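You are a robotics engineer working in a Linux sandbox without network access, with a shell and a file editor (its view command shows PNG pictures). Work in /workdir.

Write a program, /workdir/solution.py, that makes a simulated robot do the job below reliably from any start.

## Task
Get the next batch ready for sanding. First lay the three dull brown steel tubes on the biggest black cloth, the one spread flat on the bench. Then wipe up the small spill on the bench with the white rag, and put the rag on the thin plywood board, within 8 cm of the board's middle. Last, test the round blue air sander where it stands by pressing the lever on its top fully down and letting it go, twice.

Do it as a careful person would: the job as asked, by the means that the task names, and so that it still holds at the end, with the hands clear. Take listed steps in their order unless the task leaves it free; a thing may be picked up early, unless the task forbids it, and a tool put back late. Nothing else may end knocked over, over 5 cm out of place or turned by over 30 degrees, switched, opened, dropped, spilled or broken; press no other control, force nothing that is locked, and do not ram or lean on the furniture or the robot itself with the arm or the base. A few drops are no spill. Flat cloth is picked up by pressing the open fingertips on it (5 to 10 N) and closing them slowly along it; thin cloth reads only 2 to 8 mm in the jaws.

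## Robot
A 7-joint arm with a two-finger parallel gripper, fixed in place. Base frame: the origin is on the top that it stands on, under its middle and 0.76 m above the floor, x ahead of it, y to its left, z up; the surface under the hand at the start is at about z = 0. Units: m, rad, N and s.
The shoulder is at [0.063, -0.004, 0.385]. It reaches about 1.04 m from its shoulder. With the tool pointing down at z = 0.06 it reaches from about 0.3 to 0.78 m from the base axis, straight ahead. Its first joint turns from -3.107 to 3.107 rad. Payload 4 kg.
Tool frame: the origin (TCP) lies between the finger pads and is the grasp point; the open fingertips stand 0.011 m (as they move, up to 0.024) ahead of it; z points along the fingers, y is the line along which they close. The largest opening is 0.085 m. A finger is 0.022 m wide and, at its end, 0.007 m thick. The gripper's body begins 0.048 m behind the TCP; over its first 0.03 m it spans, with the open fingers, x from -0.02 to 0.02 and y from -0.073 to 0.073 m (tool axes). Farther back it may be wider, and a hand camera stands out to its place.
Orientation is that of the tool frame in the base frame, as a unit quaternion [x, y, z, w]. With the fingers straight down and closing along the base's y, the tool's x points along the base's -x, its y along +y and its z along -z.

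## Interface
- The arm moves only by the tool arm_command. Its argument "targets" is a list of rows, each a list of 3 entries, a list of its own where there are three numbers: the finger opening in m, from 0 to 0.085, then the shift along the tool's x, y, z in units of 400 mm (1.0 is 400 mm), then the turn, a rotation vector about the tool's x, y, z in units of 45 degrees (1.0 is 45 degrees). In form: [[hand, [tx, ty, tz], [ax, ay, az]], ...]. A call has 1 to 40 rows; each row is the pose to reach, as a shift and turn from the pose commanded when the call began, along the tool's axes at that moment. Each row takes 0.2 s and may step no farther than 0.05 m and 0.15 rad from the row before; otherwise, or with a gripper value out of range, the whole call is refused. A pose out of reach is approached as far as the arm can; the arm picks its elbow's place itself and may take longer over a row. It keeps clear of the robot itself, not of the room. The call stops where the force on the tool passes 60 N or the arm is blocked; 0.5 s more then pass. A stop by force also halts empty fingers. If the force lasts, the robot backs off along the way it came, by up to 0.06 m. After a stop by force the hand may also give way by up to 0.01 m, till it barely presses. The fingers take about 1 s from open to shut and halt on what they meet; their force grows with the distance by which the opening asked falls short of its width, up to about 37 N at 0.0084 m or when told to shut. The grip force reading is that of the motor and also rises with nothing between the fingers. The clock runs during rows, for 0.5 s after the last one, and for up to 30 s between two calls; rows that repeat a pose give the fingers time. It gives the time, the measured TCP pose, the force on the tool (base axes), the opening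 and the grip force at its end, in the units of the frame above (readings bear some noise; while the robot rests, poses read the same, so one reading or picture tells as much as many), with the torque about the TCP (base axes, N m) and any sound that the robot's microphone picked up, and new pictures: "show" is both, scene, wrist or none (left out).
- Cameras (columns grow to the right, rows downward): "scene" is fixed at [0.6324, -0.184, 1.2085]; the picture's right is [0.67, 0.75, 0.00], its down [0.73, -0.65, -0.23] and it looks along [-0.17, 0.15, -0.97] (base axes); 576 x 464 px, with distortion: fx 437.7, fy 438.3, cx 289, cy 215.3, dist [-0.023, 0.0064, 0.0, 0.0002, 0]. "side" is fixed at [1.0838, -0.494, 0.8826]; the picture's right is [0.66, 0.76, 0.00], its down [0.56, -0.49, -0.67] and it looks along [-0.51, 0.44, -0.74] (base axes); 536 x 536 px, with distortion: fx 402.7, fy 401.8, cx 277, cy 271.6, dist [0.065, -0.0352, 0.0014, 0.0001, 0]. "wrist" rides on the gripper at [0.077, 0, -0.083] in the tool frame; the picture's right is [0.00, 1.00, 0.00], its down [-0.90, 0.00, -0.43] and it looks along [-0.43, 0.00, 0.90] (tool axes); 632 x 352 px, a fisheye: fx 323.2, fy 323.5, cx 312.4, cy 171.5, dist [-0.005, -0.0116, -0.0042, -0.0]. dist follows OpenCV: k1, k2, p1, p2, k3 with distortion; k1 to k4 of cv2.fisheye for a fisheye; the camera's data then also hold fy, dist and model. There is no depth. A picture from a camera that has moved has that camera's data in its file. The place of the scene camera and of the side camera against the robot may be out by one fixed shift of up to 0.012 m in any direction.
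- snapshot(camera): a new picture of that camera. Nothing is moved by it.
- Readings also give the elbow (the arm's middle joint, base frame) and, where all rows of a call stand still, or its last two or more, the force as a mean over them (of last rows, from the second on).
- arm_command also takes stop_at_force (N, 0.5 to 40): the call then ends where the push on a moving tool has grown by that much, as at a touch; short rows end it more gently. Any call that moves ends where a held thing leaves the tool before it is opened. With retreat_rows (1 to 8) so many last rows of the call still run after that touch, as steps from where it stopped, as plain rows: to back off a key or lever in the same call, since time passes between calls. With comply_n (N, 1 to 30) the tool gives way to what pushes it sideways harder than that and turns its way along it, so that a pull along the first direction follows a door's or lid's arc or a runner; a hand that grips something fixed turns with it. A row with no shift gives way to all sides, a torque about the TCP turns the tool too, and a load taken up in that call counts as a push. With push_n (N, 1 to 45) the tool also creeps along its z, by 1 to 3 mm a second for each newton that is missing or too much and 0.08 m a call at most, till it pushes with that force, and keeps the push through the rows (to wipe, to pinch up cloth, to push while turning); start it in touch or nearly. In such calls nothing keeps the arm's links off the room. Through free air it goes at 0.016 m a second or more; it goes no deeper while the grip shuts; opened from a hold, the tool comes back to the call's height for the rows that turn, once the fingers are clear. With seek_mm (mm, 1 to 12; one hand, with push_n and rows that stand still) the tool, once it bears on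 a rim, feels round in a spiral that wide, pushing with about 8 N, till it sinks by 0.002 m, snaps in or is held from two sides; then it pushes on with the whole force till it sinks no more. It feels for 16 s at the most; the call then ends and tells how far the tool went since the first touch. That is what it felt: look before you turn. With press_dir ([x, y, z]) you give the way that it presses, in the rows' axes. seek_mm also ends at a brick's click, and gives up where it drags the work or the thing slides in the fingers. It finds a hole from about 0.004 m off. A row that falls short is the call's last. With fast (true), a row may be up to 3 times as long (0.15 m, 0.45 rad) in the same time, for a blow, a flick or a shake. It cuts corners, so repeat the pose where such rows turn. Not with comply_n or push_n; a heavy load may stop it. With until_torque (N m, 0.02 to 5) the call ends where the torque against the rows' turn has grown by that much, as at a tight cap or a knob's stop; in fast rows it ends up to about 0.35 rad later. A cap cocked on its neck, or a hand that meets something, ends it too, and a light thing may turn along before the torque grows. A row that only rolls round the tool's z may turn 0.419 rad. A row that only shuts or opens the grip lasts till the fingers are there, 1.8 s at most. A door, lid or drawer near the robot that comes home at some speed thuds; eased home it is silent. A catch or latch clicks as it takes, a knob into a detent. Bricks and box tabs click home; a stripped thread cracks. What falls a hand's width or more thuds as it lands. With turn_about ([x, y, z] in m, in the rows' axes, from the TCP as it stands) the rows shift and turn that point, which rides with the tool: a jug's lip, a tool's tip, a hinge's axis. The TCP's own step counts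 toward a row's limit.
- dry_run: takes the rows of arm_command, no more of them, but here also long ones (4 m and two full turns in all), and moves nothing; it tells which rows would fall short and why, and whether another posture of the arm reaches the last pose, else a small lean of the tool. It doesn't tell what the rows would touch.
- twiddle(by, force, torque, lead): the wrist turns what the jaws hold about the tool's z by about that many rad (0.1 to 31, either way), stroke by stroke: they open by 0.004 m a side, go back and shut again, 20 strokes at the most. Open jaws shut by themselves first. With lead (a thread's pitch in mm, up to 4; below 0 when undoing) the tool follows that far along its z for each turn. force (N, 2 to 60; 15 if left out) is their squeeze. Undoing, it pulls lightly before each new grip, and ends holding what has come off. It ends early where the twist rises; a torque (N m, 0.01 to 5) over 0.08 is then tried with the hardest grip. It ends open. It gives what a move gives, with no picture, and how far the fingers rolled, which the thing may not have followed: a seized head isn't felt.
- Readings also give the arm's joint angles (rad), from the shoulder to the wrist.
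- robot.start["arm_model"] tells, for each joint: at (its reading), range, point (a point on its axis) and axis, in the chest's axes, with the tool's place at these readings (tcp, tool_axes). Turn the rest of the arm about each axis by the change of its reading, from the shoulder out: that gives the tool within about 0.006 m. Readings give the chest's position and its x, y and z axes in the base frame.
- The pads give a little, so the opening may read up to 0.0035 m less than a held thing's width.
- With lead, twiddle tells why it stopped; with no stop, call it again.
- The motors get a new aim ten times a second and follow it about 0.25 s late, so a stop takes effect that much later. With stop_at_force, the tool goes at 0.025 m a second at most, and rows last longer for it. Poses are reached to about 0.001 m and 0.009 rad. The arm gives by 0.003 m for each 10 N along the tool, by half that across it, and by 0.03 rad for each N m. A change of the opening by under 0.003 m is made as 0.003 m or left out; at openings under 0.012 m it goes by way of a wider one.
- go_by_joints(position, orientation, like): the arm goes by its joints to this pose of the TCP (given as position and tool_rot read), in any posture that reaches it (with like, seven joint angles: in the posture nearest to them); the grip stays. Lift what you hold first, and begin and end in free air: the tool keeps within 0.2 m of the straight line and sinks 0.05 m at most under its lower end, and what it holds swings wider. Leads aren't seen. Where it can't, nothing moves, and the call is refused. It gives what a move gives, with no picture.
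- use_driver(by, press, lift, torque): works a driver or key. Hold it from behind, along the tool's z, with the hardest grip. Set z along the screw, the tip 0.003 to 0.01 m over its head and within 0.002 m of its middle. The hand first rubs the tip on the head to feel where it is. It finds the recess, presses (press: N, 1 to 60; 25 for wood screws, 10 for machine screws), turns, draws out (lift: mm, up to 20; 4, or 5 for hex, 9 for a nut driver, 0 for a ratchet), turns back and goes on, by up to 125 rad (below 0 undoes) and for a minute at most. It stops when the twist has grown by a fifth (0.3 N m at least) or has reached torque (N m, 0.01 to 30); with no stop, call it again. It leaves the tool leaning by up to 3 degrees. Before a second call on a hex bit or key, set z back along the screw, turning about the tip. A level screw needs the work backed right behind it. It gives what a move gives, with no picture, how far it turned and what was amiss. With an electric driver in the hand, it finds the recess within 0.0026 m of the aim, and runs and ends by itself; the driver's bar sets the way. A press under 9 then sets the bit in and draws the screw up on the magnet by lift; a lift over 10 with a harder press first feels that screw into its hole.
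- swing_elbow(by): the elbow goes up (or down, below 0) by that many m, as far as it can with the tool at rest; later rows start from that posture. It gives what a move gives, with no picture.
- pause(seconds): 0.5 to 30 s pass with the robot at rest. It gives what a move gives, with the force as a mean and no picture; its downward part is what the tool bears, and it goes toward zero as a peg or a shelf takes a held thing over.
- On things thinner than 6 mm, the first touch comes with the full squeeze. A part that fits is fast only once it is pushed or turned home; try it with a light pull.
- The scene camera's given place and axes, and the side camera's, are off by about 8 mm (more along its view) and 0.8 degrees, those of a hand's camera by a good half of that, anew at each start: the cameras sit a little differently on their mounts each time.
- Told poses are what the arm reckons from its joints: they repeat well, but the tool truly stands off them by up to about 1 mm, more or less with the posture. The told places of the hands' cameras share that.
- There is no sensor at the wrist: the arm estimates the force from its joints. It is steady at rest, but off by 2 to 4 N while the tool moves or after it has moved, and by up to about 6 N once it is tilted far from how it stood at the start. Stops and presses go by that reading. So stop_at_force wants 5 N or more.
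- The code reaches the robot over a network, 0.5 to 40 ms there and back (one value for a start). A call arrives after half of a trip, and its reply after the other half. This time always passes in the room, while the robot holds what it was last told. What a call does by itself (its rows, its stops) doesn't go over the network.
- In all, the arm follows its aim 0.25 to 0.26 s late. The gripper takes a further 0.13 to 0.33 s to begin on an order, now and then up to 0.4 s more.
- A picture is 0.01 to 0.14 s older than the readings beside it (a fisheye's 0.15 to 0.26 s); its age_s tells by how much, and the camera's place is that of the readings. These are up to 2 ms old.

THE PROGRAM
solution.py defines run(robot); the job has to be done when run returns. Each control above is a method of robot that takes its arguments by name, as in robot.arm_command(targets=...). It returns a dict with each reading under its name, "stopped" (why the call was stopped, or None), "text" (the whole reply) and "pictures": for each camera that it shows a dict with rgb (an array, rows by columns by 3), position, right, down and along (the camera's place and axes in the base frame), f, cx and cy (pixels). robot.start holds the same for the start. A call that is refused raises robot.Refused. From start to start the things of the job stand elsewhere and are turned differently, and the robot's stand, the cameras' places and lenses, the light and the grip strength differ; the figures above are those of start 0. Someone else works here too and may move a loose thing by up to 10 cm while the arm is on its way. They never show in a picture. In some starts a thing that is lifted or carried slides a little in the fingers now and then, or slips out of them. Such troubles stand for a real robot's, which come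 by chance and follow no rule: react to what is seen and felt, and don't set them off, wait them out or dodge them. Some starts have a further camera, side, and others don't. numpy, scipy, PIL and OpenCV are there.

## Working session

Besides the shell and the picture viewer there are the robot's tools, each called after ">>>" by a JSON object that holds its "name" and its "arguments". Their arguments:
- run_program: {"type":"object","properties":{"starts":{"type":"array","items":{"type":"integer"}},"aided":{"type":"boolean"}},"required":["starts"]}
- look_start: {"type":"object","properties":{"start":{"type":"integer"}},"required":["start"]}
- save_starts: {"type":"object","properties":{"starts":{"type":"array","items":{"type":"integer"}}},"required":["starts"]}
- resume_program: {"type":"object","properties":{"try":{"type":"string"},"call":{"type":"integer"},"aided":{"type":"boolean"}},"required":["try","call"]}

Start 0 reads:
clock: 0.0
position: [0.3838, 0.3219, 0.318]
tool_rot: [0.0, 1.0, 0.0, 0.0]
wrist_force: [0.0, 0.0, 0.0]
moment: [0.0, 0.0, 0.0]
width: 0.0852
grip_force: 0.1
joint angles: [0.682, 0.436, -0.141, 1.599, 0.066, 1.112, 2.3]
elbow: [0.2011, 0.1071, 0.7668]
chest position: [-0.0001, -0.0002, 0.3848]
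chest axes: [[1.0, -0.0002, 0.0], [0.0002, 1.0, 0.0], [0.0, 0.0, 1.0]]
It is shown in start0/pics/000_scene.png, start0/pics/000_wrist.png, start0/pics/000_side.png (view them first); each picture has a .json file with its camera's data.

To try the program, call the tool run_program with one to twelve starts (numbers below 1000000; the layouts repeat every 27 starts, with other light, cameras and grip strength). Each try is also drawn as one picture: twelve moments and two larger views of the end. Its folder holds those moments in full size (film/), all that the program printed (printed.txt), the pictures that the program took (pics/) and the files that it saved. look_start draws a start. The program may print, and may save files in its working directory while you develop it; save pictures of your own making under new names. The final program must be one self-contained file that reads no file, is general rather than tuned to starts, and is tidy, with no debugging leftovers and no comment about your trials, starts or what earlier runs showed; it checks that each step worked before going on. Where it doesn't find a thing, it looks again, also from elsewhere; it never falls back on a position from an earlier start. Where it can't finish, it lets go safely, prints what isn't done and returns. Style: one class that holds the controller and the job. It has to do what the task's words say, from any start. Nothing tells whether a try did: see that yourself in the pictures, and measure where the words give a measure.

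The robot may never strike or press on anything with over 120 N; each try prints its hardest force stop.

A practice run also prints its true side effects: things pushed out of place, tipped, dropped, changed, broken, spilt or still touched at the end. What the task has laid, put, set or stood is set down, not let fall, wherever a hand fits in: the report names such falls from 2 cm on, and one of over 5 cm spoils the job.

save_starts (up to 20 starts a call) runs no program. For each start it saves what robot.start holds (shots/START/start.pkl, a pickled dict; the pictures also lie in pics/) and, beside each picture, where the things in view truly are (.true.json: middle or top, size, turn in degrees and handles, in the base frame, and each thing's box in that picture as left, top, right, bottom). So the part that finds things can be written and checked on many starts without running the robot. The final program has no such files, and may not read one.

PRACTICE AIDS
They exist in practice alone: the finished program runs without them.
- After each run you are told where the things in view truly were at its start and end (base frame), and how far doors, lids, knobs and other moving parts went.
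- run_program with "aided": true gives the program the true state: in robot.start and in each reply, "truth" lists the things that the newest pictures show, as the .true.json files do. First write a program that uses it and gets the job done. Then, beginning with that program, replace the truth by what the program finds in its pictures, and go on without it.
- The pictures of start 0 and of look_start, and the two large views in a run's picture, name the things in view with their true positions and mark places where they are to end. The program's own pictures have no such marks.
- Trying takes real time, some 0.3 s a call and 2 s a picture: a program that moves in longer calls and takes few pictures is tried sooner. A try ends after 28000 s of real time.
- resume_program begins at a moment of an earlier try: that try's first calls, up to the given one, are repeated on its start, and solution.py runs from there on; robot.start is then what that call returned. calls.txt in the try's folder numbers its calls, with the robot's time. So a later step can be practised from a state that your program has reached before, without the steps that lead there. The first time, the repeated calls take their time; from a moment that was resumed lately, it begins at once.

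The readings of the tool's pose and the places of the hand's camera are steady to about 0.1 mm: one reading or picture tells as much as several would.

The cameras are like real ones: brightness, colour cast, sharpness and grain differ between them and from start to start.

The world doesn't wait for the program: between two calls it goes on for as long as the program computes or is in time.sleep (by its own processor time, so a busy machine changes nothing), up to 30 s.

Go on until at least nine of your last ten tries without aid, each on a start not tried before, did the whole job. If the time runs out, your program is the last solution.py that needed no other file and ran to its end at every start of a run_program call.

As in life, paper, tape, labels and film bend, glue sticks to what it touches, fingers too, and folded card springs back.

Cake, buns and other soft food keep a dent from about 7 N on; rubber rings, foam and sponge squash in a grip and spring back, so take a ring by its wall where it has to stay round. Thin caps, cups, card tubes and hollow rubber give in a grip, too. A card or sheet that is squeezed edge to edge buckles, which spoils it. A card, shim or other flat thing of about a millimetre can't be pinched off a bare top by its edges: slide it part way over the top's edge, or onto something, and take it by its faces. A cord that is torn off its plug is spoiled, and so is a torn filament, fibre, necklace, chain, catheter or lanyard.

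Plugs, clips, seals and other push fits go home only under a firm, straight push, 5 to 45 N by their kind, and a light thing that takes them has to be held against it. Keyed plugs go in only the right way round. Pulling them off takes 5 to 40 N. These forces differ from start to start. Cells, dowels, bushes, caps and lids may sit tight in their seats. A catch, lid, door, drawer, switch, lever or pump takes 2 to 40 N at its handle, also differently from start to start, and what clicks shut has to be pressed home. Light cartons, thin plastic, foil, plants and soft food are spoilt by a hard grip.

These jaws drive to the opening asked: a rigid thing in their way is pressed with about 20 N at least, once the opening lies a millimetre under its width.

```bash
cd /workdir; ls -laR . | head -50; cat start0/pics/*.json; nproc; free -g; python3 -c "import cv2, scipy, numpy; print(cv2.__version__, scipy.__version__, numpy.__version__)"; pip list 2>/dev/null
```

```text
.:
total 16
drwxr-xr-x  4 agent agent 4096 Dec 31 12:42 .
drwxr-xr-x 22 root  root  4096 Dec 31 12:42 ..
drwxr-xr-x  2 agent agent 4096 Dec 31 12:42 pics
drwxr-xr-x  3 agent agent 4096 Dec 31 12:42 start0

./pics:
total 8
drwxr-xr-x 2 agent agent 4096 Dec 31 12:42 .
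drwxr-xr-x 4 agent agent 4096 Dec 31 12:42 ..

./start0:
total 12
drwxr-xr-x 3 agent agent 4096 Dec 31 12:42 .
drwxr-xr-x 4 agent agent 4096 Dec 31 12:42 ..
drwxr-xr-x 2 agent agent 4096 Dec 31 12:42 pics

./start0/pics:
total 1132
drwxr-xr-x 2 agent agent   4096 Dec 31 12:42 .
drwxr-xr-x 3 agent agent   4096 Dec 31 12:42 ..
-rw-r--r-- 1 agent agent    268 Jan  1  1970 000_scene.json
-rw-r--r-- 1 agent agent 404078 Jan  1  1970 000_scene.png
-rw-r--r-- 1 agent agent    274 Jan  1  1970 000_side.json
-rw-r--r-- 1 agent agent 417728 Jan  1  1970 000_side.png
-rw-r--r-- 1 agent agent    268 Jan  1  1970 000_wrist.json
-rw-r--r-- 1 agent agent 312499 Jan  1  1970 000_wrist.png
{"position": [0.6324, -0.184, 1.2085], "right": [0.6659, 0.746, 0.0], "down": [0.7259, -0.648, -0.2306], "along": [-0.1721, 0.1536, -0.973], "f": 437.7, "cx": 289.0, "cy": 215.3, "fy": 438.3, "dist": [-0.023, 0.0064, 0.0, 0.0002, 0], "model": "radial", "age_s": 0.076}{"position": [1.0838, -0.494, 0.8826], "right": [0.6557, 0.7551, 0.0], "down": [0.5591, -0.4855, -0.6721], "along": [-0.5075, 0.4407, -0.7404], "f": 402.7, "cx": 277.0, "cy": 271.6, "fy": 401.8, "dist": [0.065, -0.0352, 0.0014, 0.0001, 0], "model": "radial", "age_s": 0.093}{"position": [0.3067, 0.3223, 0.401], "right": [-0.0003, 1.0, 0.002], "down": [0.9026, -0.0006, 0.4305], "along": [0.4305, 0.002, -0.9026], "f": 323.2, "cx": 312.4, "cy": 171.5, "fy": 323.5, "dist": [-0.005, -0.0116, -0.0042, -0.0], "model": "fisheye", "age_s": 0.171}2
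               total        used        free      shared  buff/cache   available
Mem:               3           0           3           0           0           3
Swap:              0           0           0
4.12.0 1.16.1 2.3.5
```

View /workdir/start0/pics/000_scene.png

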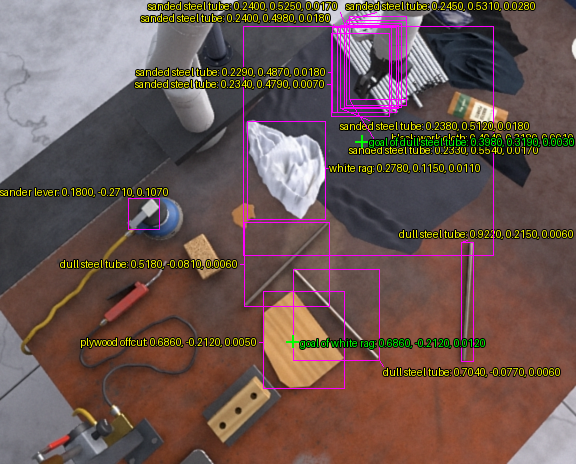

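View /workdir/start0/pics/000_wrist.png

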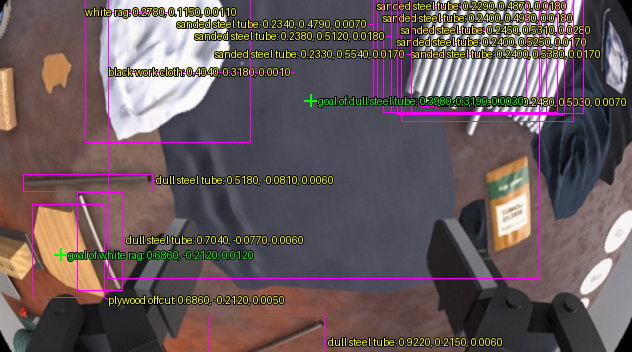

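View /workdir/start0/pics/000_side.png

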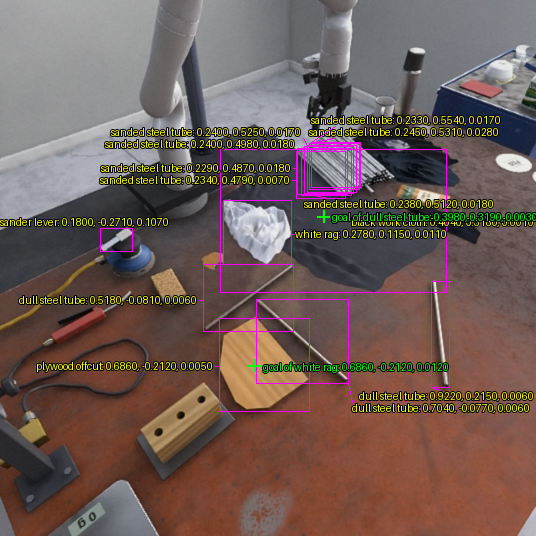

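>>> {"name": "save_starts", "arguments": {"starts": [0,1,2,3,4,5,6,7,8,9,10,11,12,13,14,15,16,17,18,19]}}

```text
shots/0: start.pkl, pics/000_scene.true.json, pics/000_wrist.true.json, pics/000_side.true.json
shots/1: start.pkl, pics/000_scene.true.json, pics/000_wrist.true.json, pics/000_side.true.json
shots/2: start.pkl, pics/000_scene.true.json, pics/000_wrist.true.json, pics/000_side.true.json
shots/3: start.pkl, pics/000_scene.true.json, pics/000_wrist.true.json, pics/000_side.true.json
shots/4: start.pkl, pics/000_scene.true.json, pics/000_wrist.true.json, pics/000_side.true.json
shots/5: start.pkl, pics/000_scene.true.json, pics/000_wrist.true.json, pics/000_side.true.json
shots/6: start.pkl, pics/000_scene.true.json, pics/000_wrist.true.json, pics/000_side.true.json
shots/7: start.pkl, pics/000_scene.true.json, pics/000_wrist.true.json, pics/000_side.true.json
shots/8: start.pkl, pics/000_scene.true.json, pics/000_wrist.true.json, pics/000_side.true.json
shots/9: start.pkl, pics/000_scene.true.json, pics/000_wrist.true.json, pics/000_side.true.json
shots/10: start.pkl, pics/000_scene.true.json, pics/000_wrist.true.json, pics/000_side.true.json
shots/11: start.pkl, pics/000_scene.true.json, pics/000_wrist.true.json, pics/000_side.true.json
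shots/12: start.pkl, pics/000_scene.true.json, pics/000_wrist.true.json, pics/000_side.true.json
shots/13: start.pkl, pics/000_scene.true.json, pics/000_wrist.true.json, pics/000_side.true.json
shots/14: start.pkl, pics/000_scene.true.json, pics/000_wrist.true.json, pics/000_side.true.json
shots/15: start.pkl, pics/000_scene.true.json, pics/000_wrist.true.json, pics/000_side.true.json
shots/16: start.pkl, pics/000_scene.true.json, pics/000_wrist.true.json, pics/000_side.true.json
shots/17: start.pkl, pics/000_scene.true.json, pics/000_wrist.true.json, pics/000_side.true.json
shots/18: start.pkl, pics/000_scene.true.json, pics/000_wrist.true.json, pics/000_side.true.json
shots/19: start.pkl, pics/000_scene.true.json, pics/000_wrist.true.json, pics/000_side.true.json
```

>>> {"name": "save_starts", "arguments": {"starts": [20,21,22,23,24,25,26,27,28,29,30,31,32,33,34,35,36,37,38,39]}}

```text
shots/20: start.pkl, pics/000_scene.true.json, pics/000_wrist.true.json, pics/000_side.true.json
shots/21: start.pkl, pics/000_scene.true.json, pics/000_wrist.true.json, pics/000_side.true.json
shots/22: start.pkl, pics/000_scene.true.json, pics/000_wrist.true.json, pics/000_side.true.json
shots/23: start.pkl, pics/000_scene.true.json, pics/000_wrist.true.json, pics/000_side.true.json
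shots/24: start.pkl, pics/000_scene.true.json, pics/000_wrist.true.json, pics/000_side.true.json
shots/25: start.pkl, pics/000_scene.true.json, pics/000_wrist.true.json, pics/000_side.true.json
shots/26: start.pkl, pics/000_scene.true.json, pics/000_wrist.true.json, pics/000_side.true.json
shots/27: start.pkl, pics/000_scene.true.json, pics/000_wrist.true.json, pics/000_side.true.json
shots/28: start.pkl, pics/000_scene.true.json, pics/000_wrist.true.json, pics/000_side.true.json
shots/29: start.pkl, pics/000_scene.true.json, pics/000_wrist.true.json, pics/000_side.true.json
shots/30: start.pkl, pics/000_scene.true.json, pics/000_wrist.true.json, pics/000_side.true.json
shots/31: start.pkl, pics/000_scene.true.json, pics/000_wrist.true.json, pics/000_side.true.json
shots/32: start.pkl, pics/000_scene.true.json, pics/000_wrist.true.json, pics/000_side.true.json
shots/33: start.pkl, pics/000_scene.true.json, pics/000_wrist.true.json, pics/000_side.true.json
shots/34: start.pkl, pics/000_scene.true.json, pics/000_wrist.true.json, pics/000_side.true.json
shots/35: start.pkl, pics/000_scene.true.json, pics/000_wrist.true.json, pics/000_side.true.json
shots/36: start.pkl, pics/000_scene.true.json, pics/000_wrist.true.json, pics/000_side.true.json
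shots/37: start.pkl, pics/000_scene.true.json, pics/000_wrist.true.json, pics/000_side.true.json
shots/38: start.pkl, pics/000_scene.true.json, pics/000_wrist.true.json, pics/000_side.true.json
shots/39: start.pkl, pics/000_scene.true.json, pics/000_wrist.true.json, pics/000_side.true.json
```

```bash
cd /workdir; ls -la shots/0 shots/0/pics; cat shots/0/pics/000_scene.true.json | python3 -m json.tool --compact; python3 -c "
import pickle
s=pickle.load(open('shots/0/start.pkl','rb'))
for k,v in s.items():
    if k=='pictures':
        for c,p in v.items():
            print(c,{a:(b if a!='rgb' else (b.shape,b.dtype)) for a,b in p.items()})
    else: print(k,repr(v))
"
```

```text
shots/0:
total 2292
drwxr-xr-x  3 agent agent    4096 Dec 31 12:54 .
drwxr-xr-x 42 agent agent    4096 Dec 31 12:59 ..
drwxr-xr-x  2 agent agent    4096 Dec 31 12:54 pics
-rw-r--r--  1 agent agent 2334452 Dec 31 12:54 start.pkl

shots/0/pics:
total 1108
drwxr-xr-x 2 agent agent   4096 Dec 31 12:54 .
drwxr-xr-x 3 agent agent   4096 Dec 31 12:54 ..
-rw-r--r-- 1 agent agent    268 Jan  1  1970 000_scene.json
-rw-r--r-- 1 agent agent 395496 Jan  1  1970 000_scene.png
-rw-r--r-- 1 agent agent   3127 Jan  1  1970 000_scene.true.json
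-rw-r--r-- 1 agent agent    274 Jan  1  1970 000_side.json
-rw-r--r-- 1 agent agent 410936 Jan  1  1970 000_side.png
-rw-r--r-- 1 agent agent   3136 Jan  1  1970 000_side.true.json
-rw-r--r-- 1 agent agent    268 Jan  1  1970 000_wrist.json
-rw-r--r-- 1 agent agent 289819 Jan  1  1970 000_wrist.png
-rw-r--r-- 1 agent agent   3170 Jan  1  1970 000_wrist.true.json
{"time_s":0.0,"things":[{"name":"dull steel tube","centre":[0.922,0.215,0.006],"size":[0.32,0.013,0.013],"yaw":129.0,"tilt":0,"foot_top_z":[0.0,0.013],"box":[461,242,473,361]},{"name":"black work cloth","centre":[0.404,0.318,0.001],"corners":[[0.733,0.19,0.001],[0.725,0.548,0.001],[0.051,0.54,0.001],[0.105,0.115,0.001]],"top_z":0.013,"own_corners":[[0.051,0.54,0.001],[0.105,0.115,0.001],[0.733,0.19,0.001],[0.725,0.548,0.001]],"lies_open":1.0,"box":[243,26,493,255]},{"name":"dull steel tube","centre":[0.518,-0.081,0.006],"size":[0.32,0.013,0.013],"yaw":-87.0,"tilt":0,"foot_top_z":[0.0,0.013],"box":[244,222,329,306]},{"name":"dull steel tube","centre":[0.704,-0.077,0.006],"size":[0.32,0.013,0.013],"yaw":1.0,"tilt":0,"foot_top_z":[0.0,0.013],"box":[293,269,379,360]},{"name":"white rag","centre":[0.278,0.115,0.011],"corners":[[0.452,0.034,0.001],[0.388,0.187,0.003],[0.127,0.128,0.002],[0.145,0.095,0.001]],"top_z":0.025,"own_corners":[[0.121,0.116,0.002],[0.2,0.057,0.001],[0.452,0.034,0.001],[0.335,0.219,0.001]],"lies_open":0.9,"box":[247,121,325,219]},{"name":"plywood offcut","centre":[0.686,-0.212,0.005],"size":[0.167,0.222,0.009],"yaw":85.0,"tilt":0,"foot_top_z":[0.0,0.009],"box":[263,291,344,388]},{"name":"sander lever","centre":[0.18,-0.271,0.107],"moves":"turns","axis":[-1.0,0.0,0.0],"pivot":[0.18,-0.322,0.097],"now":-11.0,"shut_open":[-11.0,1.0],"box":[128,198,159,229]},{"name":"sanded steel tube","centre":[0.229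,0.487,0.018],"size":[0.32,0.013,0.013],"yaw":-13.0,"tilt":0,"foot_top_z":[0.012,0.024],"box":[332,27,391,112]},{"name":"sanded steel tube","centre":[0.24,0.498,0.018],"size":[0.32,0.013,0.013],"yaw":-13.0,"tilt":0,"foot_top_z":[0.011,0.024],"box":[337,27,396,112]},{"name":"sanded steel tube","centre":[0.234,0.479,0.007],"size":[0.32,0.013,0.013],"yaw":-13.0,"tilt":0,"foot_top_z":[0.001,0.014],"box":[331,33,389,116]},{"name":"sanded steel tube","centre":[0.245,0.531,0.028],"size":[0.32,0.013,0.013],"yaw":-13.0,"tilt":1,"foot_top_z":[0.021,0.035],"box":[346,20,406,105]},{"name":"sanded steel tube","centre":[0.248,0.503,0.007],"size":[0.32,0.013,0.013],"yaw":-13.0,"tilt":2,"foot_top_z":[0.001,0.014]},{"name":"sanded steel tube","centre":[0.238,0.512,0.018],"size":[0.32,0.013,0.013],"yaw":-13.0,"tilt":2,"foot_top_z":[0.011,0.025],"box":[340,25,398,108]},{"name":"sanded steel tube","centre":[0.24,0.525,0.017],"size":[0.32,0.013,0.013],"yaw":-13.0,"tilt":2,"foot_top_z":[0.011,0.024],"box":[344,23,401,107]},{"name":"sanded steel tube","centre":[0.24,0.538,0.017],"size":[0.32,0.013,0.013],"yaw":-13.0,"tilt":0,"foot_top_z":[0.011,0.024]},{"name":"sanded steel tube","centre":[0.233,0.554,0.017],"size":[0.32,0.013,0.013],"yaw":-14.0,"tilt":1,"foot_top_z":[0.011,0.024],"box":[349,16,406,99]}]}
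stopped None
text 'clock: 0.0\nposition: [0.3838, 0.3219, 0.318]\ntool_rot: [0.0, 1.0, 0.0, 0.0]\nwrist_force: [0.0, 0.0, 0.0]\nmoment: [0.0, 0.0, 0.0]\nwidth: 0.0852\ngrip_force: 0.1\njoint angles: [0.682, 0.436, -0.141, 1.599, 0.066, 1.112, 2.3]\nelbow: [0.2011, 0.1071, 0.7668]\nchest position: [-0.0001, -0.0002, 0.3848]\nchest axes: [[1.0, -0.0002, 0.0], [0.0002, 1.0, 0.0], [0.0, 0.0, 1.0]]'
clock 0.0
position [0.3838, 0.3219, 0.318]
tool_rot [0.0, 1.0, 0.0, 0.0]
wrist_force [0.0, 0.0, 0.0]
moment [0.0, 0.0, 0.0]
width 0.0852
grip_force 0.1
joint angles [0.682, 0.436, -0.141, 1.599, 0.066, 1.112, 2.3]
elbow [0.2011, 0.1071, 0.7668]
chest position [-0.0001, -0.0002, 0.3848]
chest axes [[1.0, -0.0002, 0.0], [0.0002, 1.0, 0.0], [0.0, 0.0, 1.0]]
scene {'position': array([ 0.6324, -0.184 ,  1.2085]), 'right': array([0.6659, 0.746 , 0.    ]), 'down': array([ 0.7259, -0.648 , -0.2306]), 'along': array([-0.1721,  0.1536, -0.973 ]), 'f': 437.7, 'cx': 289.0, 'cy': 215.3, 'fy': 438.3, 'dist': array([-0.023 ,  0.0064,  0.    ,  0.0002,  0.    ]), 'model': 'radial', 'age_s': 0.076, 'rgb': ((464, 576, 3), dtype('uint8'))}
wrist {'position': array([0.3067, 0.3223, 0.401 ]), 'right': array([-3.e-04,  1.e+00,  2.e-03]), 'down': array([ 9.026e-01, -6.000e-04,  4.305e-01]), 'along': array([ 0.4305,  0.002 , -0.9026]), 'f': 323.2, 'cx': 312.4, 'cy': 171.5, 'fy': 323.5, 'dist': array([-0.005 , -0.0116, -0.0042, -0.    ]), 'model': 'fisheye', 'age_s': 0.171, 'rgb': ((352, 632, 3), dtype('uint8'))}
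side {'position': array([ 1.0838, -0.494 ,  0.8826]), 'right': array([0.6557, 0.7551, 0.    ]), 'down': array([ 0.5591, -0.4855, -0.6721]), 'along': array([-0.5075,  0.4407, -0.7404]), 'f': 402.7, 'cx': 277.0, 'cy': 271.6, 'fy': 401.8, 'dist': array([ 0.065 , -0.0352,  0.0014,  0.0001,  0.    ]), 'model': 'radial', 'age_s': 0.093, 'rgb': ((536, 536, 3), dtype('uint8'))}
arm_model {'at': [0.6826, 0.43616, -0.14207, 1.5989, 0.06667, 1.11125, 2.29982], 'range': [[-3.05433, 3.05433], [-2.19911, 2.19911], [-3.05433, 3.05433], [0.03491, 2.53073], [-3.05433, 3.05433], [-2.04204, 2.04204], [-3.05433, 3.05433]], 'point': [[0.06, 0.0, -0.1283], [0.0634, -0.0042, 0.0], [0.1364, 0.0469, 0.1907], [0.2007, 0.1074, 0.3818], [0.3206, 0.251, 0.2897], [0.3837, 0.3219, 0.2428], [0.3836, 0.3221, 0.0753]], 'axis': [[0.0, 0.0, 1.0], [-0.6309, 0.7759, 0.0], [-0.3277, -0.2665, -0.9064], [-0.7241, 0.6871, 0.0598], [-0.5974, -0.6681, 0.4435], [-0.7454, 0.6666, 0.0001], [0.0, -0.0001, 1.0]], 'slides': [False, False, False, False, False, False, False], 'tcp': [0.3836, 0.3221, -0.0667], 'tool_axes': [[-1.0, 0.0006, 0.0], [0.0006, 1.0, 0.0001], [0.0, 0.0001, -1.0]]}
```

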